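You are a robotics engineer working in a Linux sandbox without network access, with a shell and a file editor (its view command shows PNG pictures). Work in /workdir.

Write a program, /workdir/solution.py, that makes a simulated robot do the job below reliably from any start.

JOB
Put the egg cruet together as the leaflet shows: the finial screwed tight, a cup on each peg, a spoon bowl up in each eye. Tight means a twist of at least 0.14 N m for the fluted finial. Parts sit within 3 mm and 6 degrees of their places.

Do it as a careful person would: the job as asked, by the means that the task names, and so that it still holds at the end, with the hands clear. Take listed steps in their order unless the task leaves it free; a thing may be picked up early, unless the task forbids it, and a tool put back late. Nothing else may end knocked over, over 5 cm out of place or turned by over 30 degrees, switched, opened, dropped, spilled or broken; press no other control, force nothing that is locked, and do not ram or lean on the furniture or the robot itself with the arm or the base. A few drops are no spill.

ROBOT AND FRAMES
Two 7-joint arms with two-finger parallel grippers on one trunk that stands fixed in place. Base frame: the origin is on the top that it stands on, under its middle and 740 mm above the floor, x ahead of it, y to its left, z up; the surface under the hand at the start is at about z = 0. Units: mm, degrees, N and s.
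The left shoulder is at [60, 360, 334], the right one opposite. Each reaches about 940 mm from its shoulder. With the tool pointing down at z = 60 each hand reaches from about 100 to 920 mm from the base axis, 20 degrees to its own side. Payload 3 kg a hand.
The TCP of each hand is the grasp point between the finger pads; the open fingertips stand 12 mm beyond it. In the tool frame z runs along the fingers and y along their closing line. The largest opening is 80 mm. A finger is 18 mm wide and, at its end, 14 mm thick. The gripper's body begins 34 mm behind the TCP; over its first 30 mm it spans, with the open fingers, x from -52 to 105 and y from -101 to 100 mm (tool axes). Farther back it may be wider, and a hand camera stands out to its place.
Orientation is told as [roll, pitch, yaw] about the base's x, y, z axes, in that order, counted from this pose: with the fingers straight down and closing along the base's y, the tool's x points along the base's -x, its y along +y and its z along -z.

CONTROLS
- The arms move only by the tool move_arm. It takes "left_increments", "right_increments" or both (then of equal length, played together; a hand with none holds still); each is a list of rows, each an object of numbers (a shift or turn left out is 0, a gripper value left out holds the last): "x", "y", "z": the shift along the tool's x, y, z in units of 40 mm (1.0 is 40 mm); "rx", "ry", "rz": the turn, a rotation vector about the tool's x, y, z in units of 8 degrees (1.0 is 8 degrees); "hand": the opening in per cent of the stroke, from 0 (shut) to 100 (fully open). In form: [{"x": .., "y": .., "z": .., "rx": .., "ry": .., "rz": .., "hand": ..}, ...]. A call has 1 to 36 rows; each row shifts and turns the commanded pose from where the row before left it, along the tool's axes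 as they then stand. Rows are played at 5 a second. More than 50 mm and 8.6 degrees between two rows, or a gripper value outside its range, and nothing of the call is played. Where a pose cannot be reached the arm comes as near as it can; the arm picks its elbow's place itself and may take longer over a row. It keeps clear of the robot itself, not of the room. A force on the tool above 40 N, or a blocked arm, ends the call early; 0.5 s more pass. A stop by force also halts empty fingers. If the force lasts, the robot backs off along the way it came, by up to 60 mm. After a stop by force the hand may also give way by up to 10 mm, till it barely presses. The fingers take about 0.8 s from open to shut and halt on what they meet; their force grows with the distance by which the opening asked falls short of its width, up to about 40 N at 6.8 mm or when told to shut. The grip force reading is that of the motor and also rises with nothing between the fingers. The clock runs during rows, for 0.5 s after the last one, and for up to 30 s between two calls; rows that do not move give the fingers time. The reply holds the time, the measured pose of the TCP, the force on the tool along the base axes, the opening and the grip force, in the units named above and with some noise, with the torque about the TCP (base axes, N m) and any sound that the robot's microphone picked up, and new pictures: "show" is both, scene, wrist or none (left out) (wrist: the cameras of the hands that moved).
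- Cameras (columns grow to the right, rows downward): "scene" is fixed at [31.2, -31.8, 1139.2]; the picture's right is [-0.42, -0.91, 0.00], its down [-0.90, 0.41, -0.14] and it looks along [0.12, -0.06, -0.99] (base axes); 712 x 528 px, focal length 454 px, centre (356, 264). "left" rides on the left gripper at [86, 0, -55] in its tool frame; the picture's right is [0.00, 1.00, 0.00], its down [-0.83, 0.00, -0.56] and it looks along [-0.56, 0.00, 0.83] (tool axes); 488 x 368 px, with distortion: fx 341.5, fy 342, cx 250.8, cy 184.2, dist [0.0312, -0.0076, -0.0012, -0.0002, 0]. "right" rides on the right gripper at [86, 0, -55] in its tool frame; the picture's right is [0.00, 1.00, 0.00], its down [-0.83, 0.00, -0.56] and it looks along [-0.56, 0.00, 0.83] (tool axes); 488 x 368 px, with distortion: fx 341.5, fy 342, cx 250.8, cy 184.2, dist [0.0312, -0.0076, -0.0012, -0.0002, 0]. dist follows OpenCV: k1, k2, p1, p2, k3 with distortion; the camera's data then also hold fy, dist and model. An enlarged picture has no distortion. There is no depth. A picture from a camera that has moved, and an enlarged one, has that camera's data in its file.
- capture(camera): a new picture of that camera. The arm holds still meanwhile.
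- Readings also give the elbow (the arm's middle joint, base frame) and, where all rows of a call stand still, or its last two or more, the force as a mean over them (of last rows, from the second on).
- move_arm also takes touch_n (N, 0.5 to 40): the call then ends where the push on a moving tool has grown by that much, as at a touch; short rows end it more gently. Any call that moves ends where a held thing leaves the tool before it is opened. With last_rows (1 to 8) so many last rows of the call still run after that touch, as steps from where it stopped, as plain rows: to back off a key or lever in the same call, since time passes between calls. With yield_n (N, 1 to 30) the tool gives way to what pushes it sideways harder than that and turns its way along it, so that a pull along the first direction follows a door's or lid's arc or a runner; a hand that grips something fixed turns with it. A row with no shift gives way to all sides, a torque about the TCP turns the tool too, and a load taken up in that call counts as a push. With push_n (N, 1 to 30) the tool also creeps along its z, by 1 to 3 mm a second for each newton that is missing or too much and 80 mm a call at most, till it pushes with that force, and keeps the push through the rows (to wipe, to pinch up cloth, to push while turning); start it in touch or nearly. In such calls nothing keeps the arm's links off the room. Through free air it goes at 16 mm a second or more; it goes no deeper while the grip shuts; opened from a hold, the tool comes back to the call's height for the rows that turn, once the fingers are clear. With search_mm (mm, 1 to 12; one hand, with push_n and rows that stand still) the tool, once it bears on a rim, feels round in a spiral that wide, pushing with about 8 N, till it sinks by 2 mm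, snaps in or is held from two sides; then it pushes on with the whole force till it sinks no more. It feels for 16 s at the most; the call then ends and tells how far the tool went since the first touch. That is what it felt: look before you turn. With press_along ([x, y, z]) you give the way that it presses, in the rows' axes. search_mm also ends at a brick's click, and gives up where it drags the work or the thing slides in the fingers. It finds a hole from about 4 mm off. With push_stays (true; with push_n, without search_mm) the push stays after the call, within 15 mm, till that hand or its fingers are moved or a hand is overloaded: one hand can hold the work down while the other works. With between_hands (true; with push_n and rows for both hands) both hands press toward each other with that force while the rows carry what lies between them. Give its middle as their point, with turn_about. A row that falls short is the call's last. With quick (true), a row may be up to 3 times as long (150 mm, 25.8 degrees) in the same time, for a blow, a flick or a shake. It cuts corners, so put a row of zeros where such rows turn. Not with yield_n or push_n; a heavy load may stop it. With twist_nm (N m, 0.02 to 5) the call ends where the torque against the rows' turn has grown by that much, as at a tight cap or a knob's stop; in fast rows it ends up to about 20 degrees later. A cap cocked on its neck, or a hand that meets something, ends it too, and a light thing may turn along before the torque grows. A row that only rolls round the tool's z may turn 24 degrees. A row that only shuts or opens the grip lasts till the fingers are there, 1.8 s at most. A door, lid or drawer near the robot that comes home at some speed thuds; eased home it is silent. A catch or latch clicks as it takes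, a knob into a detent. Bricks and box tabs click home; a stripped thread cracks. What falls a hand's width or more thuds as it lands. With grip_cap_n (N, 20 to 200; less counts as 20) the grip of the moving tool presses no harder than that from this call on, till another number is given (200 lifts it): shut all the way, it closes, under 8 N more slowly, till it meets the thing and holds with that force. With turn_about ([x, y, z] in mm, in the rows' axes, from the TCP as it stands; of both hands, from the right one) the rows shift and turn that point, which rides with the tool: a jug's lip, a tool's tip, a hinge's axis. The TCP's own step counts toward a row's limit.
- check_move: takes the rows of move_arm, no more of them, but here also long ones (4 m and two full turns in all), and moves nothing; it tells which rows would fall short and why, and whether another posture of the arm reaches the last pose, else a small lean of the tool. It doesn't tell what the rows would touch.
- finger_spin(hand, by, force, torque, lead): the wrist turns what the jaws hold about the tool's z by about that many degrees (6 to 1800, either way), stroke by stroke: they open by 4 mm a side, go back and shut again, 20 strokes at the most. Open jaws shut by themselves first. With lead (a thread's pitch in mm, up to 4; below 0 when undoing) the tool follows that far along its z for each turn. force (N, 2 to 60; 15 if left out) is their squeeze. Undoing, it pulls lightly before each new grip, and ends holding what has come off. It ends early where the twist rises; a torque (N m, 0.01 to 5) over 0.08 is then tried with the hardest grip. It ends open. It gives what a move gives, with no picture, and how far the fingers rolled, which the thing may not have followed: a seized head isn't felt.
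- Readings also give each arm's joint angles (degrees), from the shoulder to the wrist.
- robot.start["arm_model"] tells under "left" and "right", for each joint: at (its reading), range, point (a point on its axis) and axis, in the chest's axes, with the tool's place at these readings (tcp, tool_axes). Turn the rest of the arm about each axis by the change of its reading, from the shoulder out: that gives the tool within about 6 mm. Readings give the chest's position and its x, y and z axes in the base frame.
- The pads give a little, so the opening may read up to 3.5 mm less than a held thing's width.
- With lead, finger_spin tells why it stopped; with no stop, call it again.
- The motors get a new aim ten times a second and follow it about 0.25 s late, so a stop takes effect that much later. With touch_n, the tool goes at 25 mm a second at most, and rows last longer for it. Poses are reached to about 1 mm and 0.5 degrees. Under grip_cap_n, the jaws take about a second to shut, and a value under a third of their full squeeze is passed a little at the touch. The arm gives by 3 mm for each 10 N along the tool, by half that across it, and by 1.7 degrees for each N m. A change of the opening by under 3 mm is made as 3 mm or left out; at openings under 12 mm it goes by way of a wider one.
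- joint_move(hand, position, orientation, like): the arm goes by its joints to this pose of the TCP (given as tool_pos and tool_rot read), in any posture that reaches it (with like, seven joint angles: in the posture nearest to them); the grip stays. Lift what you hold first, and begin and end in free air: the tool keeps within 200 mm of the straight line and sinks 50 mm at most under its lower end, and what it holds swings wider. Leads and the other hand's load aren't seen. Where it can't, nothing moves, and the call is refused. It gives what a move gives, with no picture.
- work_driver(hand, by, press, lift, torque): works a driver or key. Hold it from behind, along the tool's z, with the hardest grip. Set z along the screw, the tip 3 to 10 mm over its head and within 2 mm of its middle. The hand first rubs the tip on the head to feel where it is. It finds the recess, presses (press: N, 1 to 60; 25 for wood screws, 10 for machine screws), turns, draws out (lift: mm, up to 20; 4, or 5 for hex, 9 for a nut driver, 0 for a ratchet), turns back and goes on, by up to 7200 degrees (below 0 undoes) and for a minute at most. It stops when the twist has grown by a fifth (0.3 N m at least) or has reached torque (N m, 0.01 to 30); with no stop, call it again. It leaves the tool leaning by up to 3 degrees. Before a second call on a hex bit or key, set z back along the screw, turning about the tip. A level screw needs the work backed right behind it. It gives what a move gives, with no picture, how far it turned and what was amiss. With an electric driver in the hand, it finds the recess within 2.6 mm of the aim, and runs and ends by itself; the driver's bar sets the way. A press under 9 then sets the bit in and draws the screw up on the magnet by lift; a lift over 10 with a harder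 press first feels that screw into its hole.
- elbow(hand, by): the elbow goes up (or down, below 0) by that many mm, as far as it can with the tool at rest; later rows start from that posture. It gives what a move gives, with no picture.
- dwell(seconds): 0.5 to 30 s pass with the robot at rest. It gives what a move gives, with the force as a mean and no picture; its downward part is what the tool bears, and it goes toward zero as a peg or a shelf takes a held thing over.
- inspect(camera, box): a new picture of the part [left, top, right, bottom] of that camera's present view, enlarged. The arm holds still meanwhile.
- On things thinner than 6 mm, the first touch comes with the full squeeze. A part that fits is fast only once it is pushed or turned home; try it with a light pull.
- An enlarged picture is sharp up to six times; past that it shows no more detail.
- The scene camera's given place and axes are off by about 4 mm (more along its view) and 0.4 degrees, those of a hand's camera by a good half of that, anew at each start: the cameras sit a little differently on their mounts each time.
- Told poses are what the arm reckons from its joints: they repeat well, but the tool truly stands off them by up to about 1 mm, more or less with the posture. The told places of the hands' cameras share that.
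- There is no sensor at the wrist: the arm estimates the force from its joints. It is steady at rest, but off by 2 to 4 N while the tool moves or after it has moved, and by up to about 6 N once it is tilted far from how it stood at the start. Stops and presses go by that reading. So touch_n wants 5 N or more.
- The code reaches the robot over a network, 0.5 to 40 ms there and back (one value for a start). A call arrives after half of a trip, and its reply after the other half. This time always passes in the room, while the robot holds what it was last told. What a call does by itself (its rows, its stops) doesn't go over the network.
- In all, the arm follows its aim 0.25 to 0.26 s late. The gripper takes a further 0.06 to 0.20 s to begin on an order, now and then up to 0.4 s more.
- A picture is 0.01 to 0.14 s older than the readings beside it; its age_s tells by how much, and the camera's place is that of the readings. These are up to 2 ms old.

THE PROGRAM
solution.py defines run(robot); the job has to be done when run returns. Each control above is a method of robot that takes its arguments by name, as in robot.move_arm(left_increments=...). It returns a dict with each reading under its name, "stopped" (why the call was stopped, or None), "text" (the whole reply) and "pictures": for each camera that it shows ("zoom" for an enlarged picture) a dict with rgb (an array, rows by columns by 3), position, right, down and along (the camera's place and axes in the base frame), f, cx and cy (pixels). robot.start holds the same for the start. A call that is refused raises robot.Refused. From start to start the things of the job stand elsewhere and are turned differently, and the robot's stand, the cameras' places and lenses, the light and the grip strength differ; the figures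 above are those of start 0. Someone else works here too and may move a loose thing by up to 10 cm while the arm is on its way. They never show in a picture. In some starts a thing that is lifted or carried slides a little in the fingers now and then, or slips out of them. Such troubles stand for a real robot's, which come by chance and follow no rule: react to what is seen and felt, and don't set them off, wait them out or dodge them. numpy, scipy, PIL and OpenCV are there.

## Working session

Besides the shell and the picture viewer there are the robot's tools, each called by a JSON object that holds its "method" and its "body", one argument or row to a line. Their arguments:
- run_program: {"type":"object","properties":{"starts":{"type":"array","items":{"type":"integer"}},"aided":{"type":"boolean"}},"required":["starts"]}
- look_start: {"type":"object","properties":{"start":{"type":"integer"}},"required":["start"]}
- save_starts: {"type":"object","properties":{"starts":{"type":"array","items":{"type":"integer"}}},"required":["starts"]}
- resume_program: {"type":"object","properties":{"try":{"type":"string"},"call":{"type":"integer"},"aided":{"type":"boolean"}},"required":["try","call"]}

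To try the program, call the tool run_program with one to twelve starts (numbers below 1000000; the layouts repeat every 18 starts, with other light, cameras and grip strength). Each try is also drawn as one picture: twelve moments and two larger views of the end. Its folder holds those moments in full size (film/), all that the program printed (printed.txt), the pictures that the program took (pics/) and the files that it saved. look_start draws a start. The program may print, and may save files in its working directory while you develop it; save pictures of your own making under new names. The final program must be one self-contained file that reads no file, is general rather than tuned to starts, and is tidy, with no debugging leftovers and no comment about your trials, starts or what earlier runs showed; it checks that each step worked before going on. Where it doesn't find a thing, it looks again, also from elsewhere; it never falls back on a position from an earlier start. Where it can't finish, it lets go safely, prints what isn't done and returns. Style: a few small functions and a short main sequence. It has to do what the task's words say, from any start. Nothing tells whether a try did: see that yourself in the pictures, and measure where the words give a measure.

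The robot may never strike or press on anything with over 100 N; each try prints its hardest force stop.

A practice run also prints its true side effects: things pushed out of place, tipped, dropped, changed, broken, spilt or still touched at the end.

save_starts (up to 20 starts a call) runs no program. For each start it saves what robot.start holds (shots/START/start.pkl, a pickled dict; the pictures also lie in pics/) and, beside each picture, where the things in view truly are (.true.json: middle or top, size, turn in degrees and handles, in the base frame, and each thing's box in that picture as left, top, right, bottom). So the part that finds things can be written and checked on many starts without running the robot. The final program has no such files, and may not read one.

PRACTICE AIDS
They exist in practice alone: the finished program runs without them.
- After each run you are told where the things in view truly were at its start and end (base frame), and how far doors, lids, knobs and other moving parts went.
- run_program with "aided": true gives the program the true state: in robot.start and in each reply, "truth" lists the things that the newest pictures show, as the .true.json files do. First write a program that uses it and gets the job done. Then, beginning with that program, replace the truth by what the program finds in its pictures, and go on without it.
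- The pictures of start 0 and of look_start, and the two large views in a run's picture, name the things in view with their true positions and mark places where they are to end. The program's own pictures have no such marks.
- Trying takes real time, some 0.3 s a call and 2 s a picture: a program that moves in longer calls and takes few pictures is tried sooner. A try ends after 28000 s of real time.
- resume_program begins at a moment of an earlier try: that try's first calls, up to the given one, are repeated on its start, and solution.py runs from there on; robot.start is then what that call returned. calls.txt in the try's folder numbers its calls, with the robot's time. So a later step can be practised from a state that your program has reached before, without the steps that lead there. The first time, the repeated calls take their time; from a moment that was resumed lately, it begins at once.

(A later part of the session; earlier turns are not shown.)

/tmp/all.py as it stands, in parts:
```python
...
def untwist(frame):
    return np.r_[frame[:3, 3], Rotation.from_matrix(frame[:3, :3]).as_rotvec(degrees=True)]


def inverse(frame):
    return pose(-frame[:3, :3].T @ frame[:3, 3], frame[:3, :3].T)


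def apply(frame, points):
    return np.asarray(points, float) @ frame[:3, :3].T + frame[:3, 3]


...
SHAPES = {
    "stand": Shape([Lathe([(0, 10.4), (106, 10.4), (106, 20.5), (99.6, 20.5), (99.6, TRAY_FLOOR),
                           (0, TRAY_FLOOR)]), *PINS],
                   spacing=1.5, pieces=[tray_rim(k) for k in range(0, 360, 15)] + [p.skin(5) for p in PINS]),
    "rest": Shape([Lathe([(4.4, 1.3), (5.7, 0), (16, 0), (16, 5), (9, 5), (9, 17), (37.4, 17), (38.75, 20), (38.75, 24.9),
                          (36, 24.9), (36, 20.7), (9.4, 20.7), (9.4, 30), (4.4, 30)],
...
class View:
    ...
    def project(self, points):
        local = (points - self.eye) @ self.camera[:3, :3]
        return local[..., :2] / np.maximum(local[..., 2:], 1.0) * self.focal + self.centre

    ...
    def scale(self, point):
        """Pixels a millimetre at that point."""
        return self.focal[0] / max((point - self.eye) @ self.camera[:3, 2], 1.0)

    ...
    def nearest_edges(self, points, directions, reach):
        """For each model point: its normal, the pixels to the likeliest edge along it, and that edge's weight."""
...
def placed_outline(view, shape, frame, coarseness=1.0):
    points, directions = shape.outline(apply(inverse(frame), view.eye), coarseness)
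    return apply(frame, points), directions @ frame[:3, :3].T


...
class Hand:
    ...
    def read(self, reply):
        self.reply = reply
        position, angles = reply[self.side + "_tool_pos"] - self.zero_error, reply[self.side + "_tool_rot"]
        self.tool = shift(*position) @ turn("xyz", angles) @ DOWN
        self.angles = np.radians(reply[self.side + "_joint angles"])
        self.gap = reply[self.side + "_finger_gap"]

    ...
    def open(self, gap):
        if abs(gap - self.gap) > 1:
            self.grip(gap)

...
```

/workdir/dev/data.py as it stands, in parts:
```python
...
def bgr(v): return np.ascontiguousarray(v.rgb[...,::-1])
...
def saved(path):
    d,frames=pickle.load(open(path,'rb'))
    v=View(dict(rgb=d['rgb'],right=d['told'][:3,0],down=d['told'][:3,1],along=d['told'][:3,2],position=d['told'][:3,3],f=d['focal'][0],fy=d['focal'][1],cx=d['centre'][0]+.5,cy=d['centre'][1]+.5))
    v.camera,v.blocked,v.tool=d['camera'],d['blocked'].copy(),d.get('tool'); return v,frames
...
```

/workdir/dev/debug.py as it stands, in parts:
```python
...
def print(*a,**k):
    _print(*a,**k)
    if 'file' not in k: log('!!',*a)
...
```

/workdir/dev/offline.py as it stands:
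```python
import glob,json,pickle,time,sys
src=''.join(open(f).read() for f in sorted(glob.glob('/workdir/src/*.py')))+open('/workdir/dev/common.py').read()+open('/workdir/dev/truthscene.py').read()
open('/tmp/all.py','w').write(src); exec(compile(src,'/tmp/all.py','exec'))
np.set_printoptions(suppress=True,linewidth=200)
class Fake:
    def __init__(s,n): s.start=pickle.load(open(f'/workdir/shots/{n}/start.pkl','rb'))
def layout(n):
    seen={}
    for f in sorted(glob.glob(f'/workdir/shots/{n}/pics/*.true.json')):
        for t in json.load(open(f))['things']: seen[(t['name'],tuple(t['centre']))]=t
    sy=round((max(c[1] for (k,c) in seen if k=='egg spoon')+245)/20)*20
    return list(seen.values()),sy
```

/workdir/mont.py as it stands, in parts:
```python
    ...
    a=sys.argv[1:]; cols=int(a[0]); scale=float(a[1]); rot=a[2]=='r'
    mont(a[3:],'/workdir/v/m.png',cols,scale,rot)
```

```bash
cd /workdir; cat /tmp/t56.out; sed -n '/def find_stand/,/raise Trouble/p' src/j_cell.py; cat > /tmp/t60.py <<'E'
exec(open('/workdir/dev/data.py').read())
R=pickle.load(open('/tmp/t56.pkl','rb'))
rows=[]
for f,first,prior,old,usual,slid,cam,pivot,t in R:
    deeper=abs((slid.frame-usual.frame)[:3,3]@cam[:3,2]); doubt=.1*abs(usual.evidence)+6+.7*(deeper/2)**3
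    pick=slid if slid.evidence>usual.evidence+doubt else usual
    lat=lambda a,b:np.linalg.norm((a-b)[:2,3])
    rows.append((f[18:].replace('_see_held_spoon.pkl',''),first,pick is slid,usual.share,usual.evidence,slid.share,slid.evidence,doubt,lat(usual.frame,prior),lat(slid.frame,prior),lat(slid.frame,usual.frame),lat(slid.frame,old),untwist(inverse(pivot)@slid.frame@inverse(prior)@pivot).round(1)))
for first in (True,False):
    S=[r for r in rows if r[1]==first]
    print('first',first,len(S),'slid chosen',sum(r[2] for r in S),'lat slid-usual pct',np.percentile([r[10] for r in S],[50,75,90,97]).round(1))
    for r in S:
        if r[10]>1.5 and (r[2] or r[6]>r[4]+2.5): print('  ',r[0],'SLID' if r[2] else 'usual','u %.2f %.0f s %.2f %.0f doubt %.0f | u-p %.1f s-p %.1f s-u %.1f s-old %.1f'%r[3:12],r[12])
E
python3 /tmp/t60.py
```

```text
418
2.6663570232938922
    def find_stand(self):
        """Find the stand and the board that it stands on."""
        for y in (0, -250, 250):
            view, guess = self.go_and_view((350, y, 0), 520, rolls=(0, 180)).look(), shift(350, y, BOARD_TOP)
            fit = locate([view], SHAPES["stand"], guess, guess, (160, 280, 0, 0, 0, 0), (50, 50, 3, 0, 0, 0), 4, 8)
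            place = shift(*fit.frame[:2, 3], BOARD_TOP)
            board = locate([view], SHAPES["board"], place, place, (0, 0, 0, 0, 0, 30), (2, 2, 3, 0, 0, 20), 4)
            if fit.share > 0.35 and board.share > 0.5:
                frame = place @ turn("z", heading(board.frame[:, 0]))
                self.scene.things += [Thing("stand", frame), Thing("board", frame)]
                return
        raise Trouble("the stand was not found")
first True 90 slid chosen 6 lat slid-usual pct [0.8 1.8 5.  7.4]
   start62/o629 SLID u 0.50 12 s 0.63 25 doubt 7 | u-p 1.4 s-p 7.3 s-u 5.9 s-old 6.9 [-0.7 -0.6 -1.7  0.7  3.6 -1.7]
   start103/o655 usual u 0.68 28 s 0.75 32 doubt 9 | u-p 0.7 s-p 2.7 s-u 2.0 s-old 1.9 [-0.1  0.2 -0.6 -0.  -1.6  0.1]
   start103/o732 usual u 0.56 19 s 0.58 22 doubt 8 | u-p 1.3 s-p 7.6 s-u 6.9 s-old 1.1 [ 0.2 -0.4 -0.9  0.8  4.3 -1.9]
   start74/o605 usual u 0.34 -1 s 0.41 3 doubt 6 | u-p 1.6 s-p 5.4 s-u 3.8 s-old 3.6 [ 0.3 -0.6  0.5  0.8  3.1  1.7]
   start74/o636 usual u 0.27 -4 s 0.35 0 doubt 7 | u-p 1.7 s-p 4.0 s-u 5.5 s-old 1.0 [ 0.9 -0.4  0.7  0.8  2.6  2. ]
   start76/o882 usual u 0.64 14 s 0.76 21 doubt 7 | u-p 2.4 s-p 2.2 s-u 4.3 s-old 0.2 [-1.  -0.   1.5  0.6  0.6 -0.4]
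   start106/o711 usual u 0.73 22 s 0.79 25 doubt 8 | u-p 1.3 s-p 2.7 s-u 2.3 s-old 0.4 [-0.2 -0.1  1.2  1.6 -0.  -0.4]
   start87/o732 SLID u 0.51 11 s 0.80 29 doubt 7 | u-p 0.6 s-p 7.6 s-u 7.7 s-old 0.2 [ 0.9 -0.4  0.4  3.8 -2.  -0.8]
   start91/o621 usual u 0.54 8 s 0.56 11 doubt 7 | u-p 0.5 s-p 5.5 s-u 5.8 s-old 0.1 [-0.  -0.5 -0.4  0.5  3.   0.2]
   start91/o658 usual u 0.65 19 s 0.72 24 doubt 8 | u-p 0.5 s-p 2.1 s-u 1.6 s-old 0.1 [ 0.6  0.1  1.  -0.4 -0.9 -0.2]
first False 328 slid chosen 31 lat slid-usual pct [1.1 2.2 3.5 5.5]
   start59/o647 usual u 0.60 24 s 0.65 28 doubt 9 | u-p 0.1 s-p 2.1 s-u 2.2 s-old 4.7 [ 0.3 -0.  -1.6  0.2 -1.   0.1]
   start59/o651 usual u 0.58 22 s 0.65 28 doubt 9 | u-p 0.1 s-p 2.1 s-u 2.1 s-old 4.6 [ 0.2 -0.  -1.3  0.3 -1.1  0.2]
   start59/o653 SLID u 0.55 19 s 0.68 31 doubt 8 | u-p 0.1 s-p 2.1 s-u 2.1 s-old 0.1 [ 0.2 -0.  -1.5  0.3 -1.   0.3]
   start59/o732 usual u 0.57 17 s 0.56 19 doubt 8 | u-p 0.0 s-p 3.1 s-u 3.1 s-old 0.2 [ 1.7  0.  -0.6  0.2  2.4  8.5]
   start59/o743 usual u 0.56 16 s 0.61 22 doubt 8 | u-p 0.0 s-p 2.6 s-u 2.5 s-old 0.4 [ 0.7 -0.2  0.2  0.2 -1.2 12. ]
   start59/o764 usual u 0.55 15 s 0.60 22 doubt 8 | u-p 0.0 s-p 1.8 s-u 1.8 s-old 0.2 [ 0.7 -0.3 -0.3  0.3 -0.8  6.5]
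   start61/o650 usual u 0.50 7 s 0.54 10 doubt 7 | u-p 0.1 s-p 2.9 s-u 2.8 s-old 0.0 [-0.   0.   0.  -0.2  1.6 -1.9]
   start61/o652 usual u 0.48 6 s 0.53 9 doubt 7 | u-p 0.1 s-p 2.8 s-u 2.8 s-old 0.8 [ 0.1 -0.1 -0.1  0.   1.6 -0.2]
   start61/o654 usual u 0.50 7 s 0.67 13 doubt 7 | u-p 0.1 s-p 1.8 s-u 1.8 s-old 0.3 [-0.3 -0.5  0.1  0.5 -1.2  2.5]
   start61/o684 usual u 0.34 -0 s 0.46 6 doubt 6 | u-p 0.1 s-p 5.9 s-u 5.9 s-old 0.0 [ 0.1 -0.5  0.5  1.4  3.1  0.3]
   start61/o686 SLID u 0.24 -5 s 0.49 7 doubt 6 | u-p 0.1 s-p 3.2 s-u 3.2 s-old 0.2 [-0.   0.  -0.2  0.6  1.6  2.3]
   start61/o688 SLID u 0.30 -2 s 0.45 5 doubt 6 | u-p 0.2 s-p 4.6 s-u 4.6 s-old 0.2 [0.8 0.  0.2 0.4 2.9 0.8]
   start61/o690 SLID u 0.23 -5 s 0.47 6 doubt 7 | u-p 0.1 s-p 3.5 s-u 3.5 s-old 0.1 [ 0.6 -0.1  0.3  0.6  2.2 -0.4]
   start61/o692 SLID u 0.22 -6 s 0.45 5 doubt 7 | u-p 0.1 s-p 5.0 s-u 5.0 s-old 0.5 [ 0.2 -0.4  0.6  1.1  2.7  1.3]
   start61/o694 SLID u 0.26 -4 s 0.45 5 doubt 6 | u-p 0.2 s-p 3.2 s-u 3.2 s-old 0.1 [ 0.4 -0.3  0.3  0.9  1.8 -0.3]
   start61/o696 usual u 0.46 5 s 0.54 8 doubt 6 | u-p 0.0 s-p 2.8 s-u 2.8 s-old 0.3 [-0.5 -0.4 -0.1  0.7 -1.8  1.1]
   start61/o731 usual u 0.67 22 s 0.70 25 doubt 8 | u-p 0.0 s-p 1.8 s-u 1.8 s-old 1.4 [-0.1 -0.1  0.1  0.1  0.9 -0.1]
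   start61/o733 usual u 0.69 24 s 0.72 27 doubt 8 | u-p 0.1 s-p 1.8 s-u 1.9 s-old 1.3 [-0.2 -0.2  0.4  0.2  1.  -0.3]
   start62/o560 usual u 0.61 25 s 0.68 30 doubt 8 | u-p 0.1 s-p 2.3 s-u 2.2 s-old 0.0 [-0.3  0.1 -0.2 -0.3 -1.4 -1. ]
   start62/o562 usual u 0.62 26 s 0.67 30 doubt 9 | u-p 0.1 s-p 2.2 s-u 2.1 s-old 0.4 [-0.3  0.2 -0.2 -0.4 -1.4 -1.3]
   start62/o635 SLID u 0.49 11 s 0.56 19 doubt 7 | u-p 0.1 s-p 2.7 s-u 2.6 s-old 0.6 [ 1.1 -0.  -0.5  0.3 -1.   9.4]
   start62/o647 usual u 0.58 19 s 0.56 22 doubt 8 | u-p 0.1 s-p 3.0 s-u 3.0 s-old 1.4 [ 2.1  0.2 -1.1  0.4  2.5 10. ]
   start62/o649 usual u 0.50 12 s 0.54 17 doubt 7 | u-p 0.0 s-p 3.0 s-u 2.9 s-old 0.1 [ 1.   0.1 -0.2  0.  -1.2  9.3]
   start64/o628 usual u 0.58 12 s 0.62 16 doubt 7 | u-p 0.0 s-p 3.4 s-u 3.4 s-old 0.1 [-0.3 -0.  -0.6  0.   1.7  0.4]
   start64/o710 usual u 0.64 16 s 0.79 23 doubt 8 | u-p 0.2 s-p 2.5 s-u 2.4 s-old 0.3 [-0.  -0.2  1.1  1.3 -0.8 -0.2]
   start66/o531 usual u 0.55 9 s 0.71 15 doubt 7 | u-p 0.1 s-p 2.6 s-u 2.6 s-old 0.1 [-0.1 -0.3 -0.2  0.2 -1.5  0.3]
   start66/o705 usual u 0.63 15 s 0.69 19 doubt 8 | u-p 0.0 s-p 1.8 s-u 1.8 s-old 5.9 [-0.   0.   1.5 -1.1 -0.1  0. ]
   start68/o734 usual u 0.44 4 s 0.54 9 doubt 6 | u-p 0.0 s-p 3.0 s-u 3.1 s-old 0.1 [-1.  -0.1 -0.4 -0.2  1.1 -0.8]
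   start68/o766 usual u 0.36 0 s 0.42 3 doubt 6 | u-p 0.0 s-p 2.6 s-u 2.6 s-old 0.1 [-0.1 -0.2 -0.2  0.2  1.3  0.1]
   start68/o835 usual u 0.72 20 s 0.81 26 doubt 8 | u-p 0.2 s-p 2.0 s-u 1.8 s-old 1.2 [-0.1 -0.1  0.5 -0.2  1.2 -0.7]
   start71/o631 usual u 0.60 23 s 0.61 26 doubt 8 | u-p 0.0 s-p 3.1 s-u 3.1 s-old 5.1 [ 0.8  0.  -1.  -0.1  2.2  0.4]
   start71/o633 usual u 0.62 26 s 0.69 32 doubt 9 | u-p 0.1 s-p 1.9 s-u 1.9 s-old 0.2 [ 0.1  0.  -1.2  0.1 -1.   0.2]
   start71/o635 usual u 0.57 20 s 0.64 27 doubt 8 | u-p 0.1 s-p 1.7 s-u 1.7 s-old 1.1 [-0.2 -0.1  0.   0.3 -1.   2. ]
   start71/o671 usual u 0.70 24 s 0.76 27 doubt 8 | u-p 0.1 s-p 1.5 s-u 1.5 s-old 0.1 [-0.   0.1  0.6 -0.3 -0.8 -0. ]
   start71/o673 usual u 0.68 22 s 0.74 26 doubt 8 | u-p 0.0 s-p 1.6 s-u 1.6 s-old 0.1 [ 0.   0.1  0.4 -0.3 -0.8 -0. ]
   start71/o713 usual u 0.50 12 s 0.57 19 doubt 7 | u-p 0.1 s-p 3.3 s-u 3.2 s-old 0.2 [ 0.9  0.1 -0.2 -0.  -1.5  8. ]
   start103/o661 usual u 0.68 28 s 0.72 31 doubt 9 | u-p 0.1 s-p 2.1 s-u 2.1 s-old 0.0 [-0.2  0.  -0.6  0.  -1.3  0.2]
   start103/o736 SLID u 0.51 14 s 0.57 22 doubt 8 | u-p 0.1 s-p 3.5 s-u 3.5 s-old 0.3 [ 0.5 -0.4 -0.2  0.8  1.9  9.9]
   start103/o738 usual u 0.55 18 s 0.58 24 doubt 8 | u-p 0.0 s-p 3.5 s-u 3.5 s-old 0.5 [ 0.6 -0.4 -0.3  0.8  2.  10. ]
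   start103/o740 usual u 0.53 16 s 0.58 21 doubt 8 | u-p 0.1 s-p 4.0 s-u 4.0 s-old 0.1 [ 0.  -0.3 -0.2  0.2  2.2  1.1]
   start103/o742 usual u 0.58 21 s 0.59 24 doubt 8 | u-p 0.0 s-p 7.1 s-u 7.1 s-old 7.4 [ 0.6 -0.4 -1.2  0.3  4.3 -2. ]
   start103/o745 SLID u 0.48 11 s 0.60 24 doubt 7 | u-p 0.1 s-p 2.7 s-u 2.7 s-old 7.3 [ 0.7 -0.3 -0.3  0.3 -1.3 10.3]
   start74/o607 usual u 0.34 -0 s 0.42 4 doubt 6 | u-p 0.1 s-p 2.5 s-u 2.5 s-old 1.0 [ 0.9 -0.1  0.1  0.1  1.9  0.2]
   start74/o640 SLID u 0.28 -3 s 0.41 3 doubt 6 | u-p 0.1 s-p 2.2 s-u 2.2 s-old 0.1 [ 0.5 -0.6  0.7  0.9  1.3  1.1]
   start74/o642 SLID u 0.26 -4 s 0.41 3 doubt 7 | u-p 0.1 s-p 5.2 s-u 5.2 s-old 0.1 [ 0.8 -0.4  0.7  0.9  3.2  2.2]
   start74/o644 usual u 0.31 -2 s 0.41 3 doubt 6 | u-p 0.1 s-p 3.5 s-u 3.4 s-old 0.1 [ 0.8 -0.5  0.6  1.   2.2  1.5]
   start74/o646 usual u 0.30 -3 s 0.39 2 doubt 6 | u-p 0.1 s-p 2.9 s-u 2.9 s-old 0.4 [ 1.1 -0.3  0.4  0.5  2.2  1.5]
   start74/o648 SLID u 0.36 0 s 0.51 7 doubt 6 | u-p 0.1 s-p 3.1 s-u 3.1 s-old 0.2 [ 0.5 -0.6  0.4  0.7 -1.4  0.7]
   start78/o566 SLID u 0.52 9 s 0.70 16 doubt 7 | u-p 0.0 s-p 1.5 s-u 1.6 s-old 0.2 [-1.1 -0.2 -0.7  0.2 -1.5  2. ]
   start78/o597 usual u 0.36 1 s 0.42 4 doubt 6 | u-p 0.0 s-p 4.2 s-u 4.2 s-old 0.1 [-0.8  0.3 -0.4 -0.8  1.8 -1.3]
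   start78/o601 usual u 0.41 3 s 0.45 5 doubt 6 | u-p 0.0 s-p 3.1 s-u 3.1 s-old 0.0 [-2.5  0.2 -0.7 -0.3  0.4 -2.8]
   start78/o603 SLID u 0.39 2 s 0.60 12 doubt 6 | u-p 0.0 s-p 2.7 s-u 2.7 s-old 1.0 [-2.5 -0.1 -0.8  0.2 -2.8 -0. ]
   start78/o735 SLID u 0.59 17 s 0.70 25 doubt 8 | u-p 0.1 s-p 1.6 s-u 1.6 s-old 1.4 [ 0.1  0.1  0.9 -0.4  0.9 -0. ]
   start106/o615 usual u 0.58 10 s 0.66 16 doubt 7 | u-p 0.0 s-p 1.6 s-u 1.6 s-old 0.8 [ 1.3 -0.  -0.4  0.   1.6 -1. ]
   start106/o617 SLID u 0.50 7 s 0.72 16 doubt 7 | u-p 0.1 s-p 2.5 s-u 2.4 s-old 0.3 [ 0.5 -0.5 -0.   0.5 -1.1  1. ]
   start106/o715 usual u 0.71 21 s 0.83 27 doubt 8 | u-p 0.1 s-p 2.3 s-u 2.3 s-old 0.2 [-0.  -0.3  0.7  1.4 -0.6 -0.4]
   start106/o719 SLID u 0.70 19 s 0.85 28 doubt 8 | u-p 0.1 s-p 2.2 s-u 2.1 s-old 0.4 [-0.1 -0.2  1.   1.3 -0.5 -0.3]
   start106/o750 usual u 0.73 27 s 0.76 30 doubt 9 | u-p 0.1 s-p 1.4 s-u 1.5 s-old 1.7 [-0.  -0.2 -0.1  0.1  0.8  0. ]
   start106/o781 usual u 0.65 18 s 0.80 26 doubt 8 | u-p 0.1 s-p 1.9 s-u 1.9 s-old 0.1 [-0.1 -0.2  1.5  1.2 -0.4 -0.3]
   start106/o783 usual u 0.70 20 s 0.75 23 doubt 8 | u-p 0.0 s-p 1.7 s-u 1.7 s-old 0.4 [-0.  -0.1  0.6  1.  -0.1 -0. ]
   start83/o620 usual u 0.60 25 s 0.64 28 doubt 8 | u-p 0.2 s-p 1.6 s-u 1.6 s-old 3.7 [-0.2  0.5 -0.4 -0.2 -1.  -1.5]
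   start83/o622 usual u 0.59 24 s 0.66 30 doubt 8 | u-p 0.1 s-p 1.9 s-u 2.0 s-old 0.1 [-0.1  0.3 -0.6 -0.1 -1.2 -0.8]
   start83/o624 SLID u 0.59 24 s 0.70 33 doubt 8 | u-p 0.1 s-p 1.8 s-u 1.8 s-old 0.1 [-0.1  0.3 -0.8 -0.3 -1.1 -0.1]
   start83/o660 usual u 0.64 21 s 0.73 27 doubt 8 | u-p 0.1 s-p 2.3 s-u 2.3 s-old 0.2 [-0.1  0.   1.1 -0.4 -1.4 -1.4]
   start83/o693 usual u 0.45 9 s 0.49 13 doubt 7 | u-p 0.1 s-p 4.1 s-u 4.1 s-old 18.9 [ 0.3 -0.3 -1.   0.2  2.4 -2.6]
   start83/o697 SLID u 0.40 4 s 0.52 16 doubt 6 | u-p 0.1 s-p 1.5 s-u 1.5 s-old 5.4 [ 2.  -0.4  0.4  0.3  0.   8.6]
   start83/o711 SLID u 0.42 6 s 0.52 15 doubt 7 | u-p 0.0 s-p 2.1 s-u 2.0 s-old 0.2 [ 0.2 -0.4 -1.   0.3 -0.9 -3. ]
   start87/o771 usual u 0.65 23 s 0.65 28 doubt 8 | u-p 0.1 s-p 2.7 s-u 2.7 s-old 0.3 [  2.2   0.   -1.2  -0.4   2.5 -10.3]
   start87/o775 SLID u 0.65 23 s 0.75 34 doubt 9 | u-p 0.1 s-p 3.1 s-u 3.0 s-old 0.4 [ 2.   0.1 -0.7 -0.1 -0.8 -9.6]
   start87/o785 usual u 0.69 26 s 0.68 30 doubt 9 | u-p 0.0 s-p 2.8 s-u 2.7 s-old 3.6 [ 2.5  0.1 -1.2 -0.4  2.7 -9.9]
   start91/o590 usual u 0.63 12 s 0.66 15 doubt 7 | u-p 0.0 s-p 3.6 s-u 3.7 s-old 0.0 [ 0.9 -0.4 -0.4  0.4  2.5  0.3]
   start91/o592 usual u 0.60 11 s 0.71 16 doubt 7 | u-p 0.1 s-p 2.8 s-u 2.9 s-old 0.0 [ 0.7 -0.5 -0.2  0.3  1.9  0.6]
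   start91/o625 usual u 0.44 4 s 0.53 8 doubt 6 | u-p 0.1 s-p 3.3 s-u 3.3 s-old 1.2 [-0.3 -0.5 -0.1  0.4  1.6  0.5]
   start91/o627 usual u 0.48 6 s 0.58 11 doubt 7 | u-p 0.0 s-p 3.5 s-u 3.6 s-old 0.1 [-0.3 -0.5 -0.   0.3  1.8  0.7]
   start91/o629 SLID u 0.38 1 s 0.61 11 doubt 6 | u-p 0.0 s-p 2.1 s-u 2.1 s-old 0.1 [-1.3 -0.4 -0.6  0.4 -1.9  1.3]
   start91/o662 usual u 0.65 20 s 0.69 22 doubt 8 | u-p 0.0 s-p 1.6 s-u 1.6 s-old 0.1 [-0.1  0.1  0.8 -0.3 -0.9 -0.3]
   start91/o691 SLID u 0.66 11 s 0.77 24 doubt 9 | u-p 0.1 s-p 11.1 s-u 11.1 s-old 10.2 [-0.3 -0.1  0.8 -2.4  5.5 -1. ]
   start91/o693 SLID u 0.65 11 s 0.77 24 doubt 10 | u-p 0.0 s-p 11.2 s-u 11.2 s-old 10.1 [-0.3 -0.1  0.4 -2.4  5.5 -1.1]
   start91/o824 usual u 0.65 20 s 0.74 25 doubt 8 | u-p 0.1 s-p 2.0 s-u 1.9 s-old 0.1 [-0.1  0.2  0.8 -0.4 -1.1  0.3]
   start91/o826 usual u 0.71 25 s 0.77 28 doubt 8 | u-p 0.1 s-p 1.6 s-u 1.6 s-old 0.9 [ 0.1  0.1  0.4 -0.3 -0.8 -0.3]
```

```bash
cd /workdir && cat > /tmp/t61.py <<'E'
exec(open('/workdir/dev/data.py').read())
R={r[0][18:].replace('_see_held_spoon.pkl',''):r for r in pickle.load(open('/tmp/t56.pkl','rb'))}
cols=[]
for k in sys.argv[1:]:
    f,first,prior,old,usual,slid,cam,pivot,t=R[k]; v,_=saved(f); ims=[]
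    pts=v.project(apply(prior,SHAPES['spoon'].hull)); c=(pts.min(0)+pts.max(0))/2; h=(pts.max(0)-pts.min(0)).max()/2+25; z=500/(2*h)
    for F in (None,usual.frame,slid.frame):
        im=cv2.warpAffine(bgr(v),np.array([[z,0,-c[0]*z+180],[0,z,-c[1]*z+250]]),(360,500),flags=cv2.INTER_CUBIC)
        if F is not None:
            p,dd=placed_outline(v,SHAPES['spoon'],F); w=v.nearest_edges(p,dd,max(1,.3*v.scale(p.mean(0))))[2]
            for (x,y),ww in zip((v.project(p)-c)*z+[180,250],w): cv2.circle(im,(int(x+.5),int(y+.5)),1,(0,255,255) if ww>.4 else (0,0,255),-1)
        cv2.putText(im,k,(3,12),0,.45,(0,255,255)); ims.append(im)
    cols.append(np.vstack(ims))
cv2.imwrite('/workdir/v/m.png',np.hstack(cols))
E
rm -f v/m.png; python3 /tmp/t61.py start62/o629 start103/o732 start74/o605 start91/o621 start61/o688
```

```text
(no output)
```

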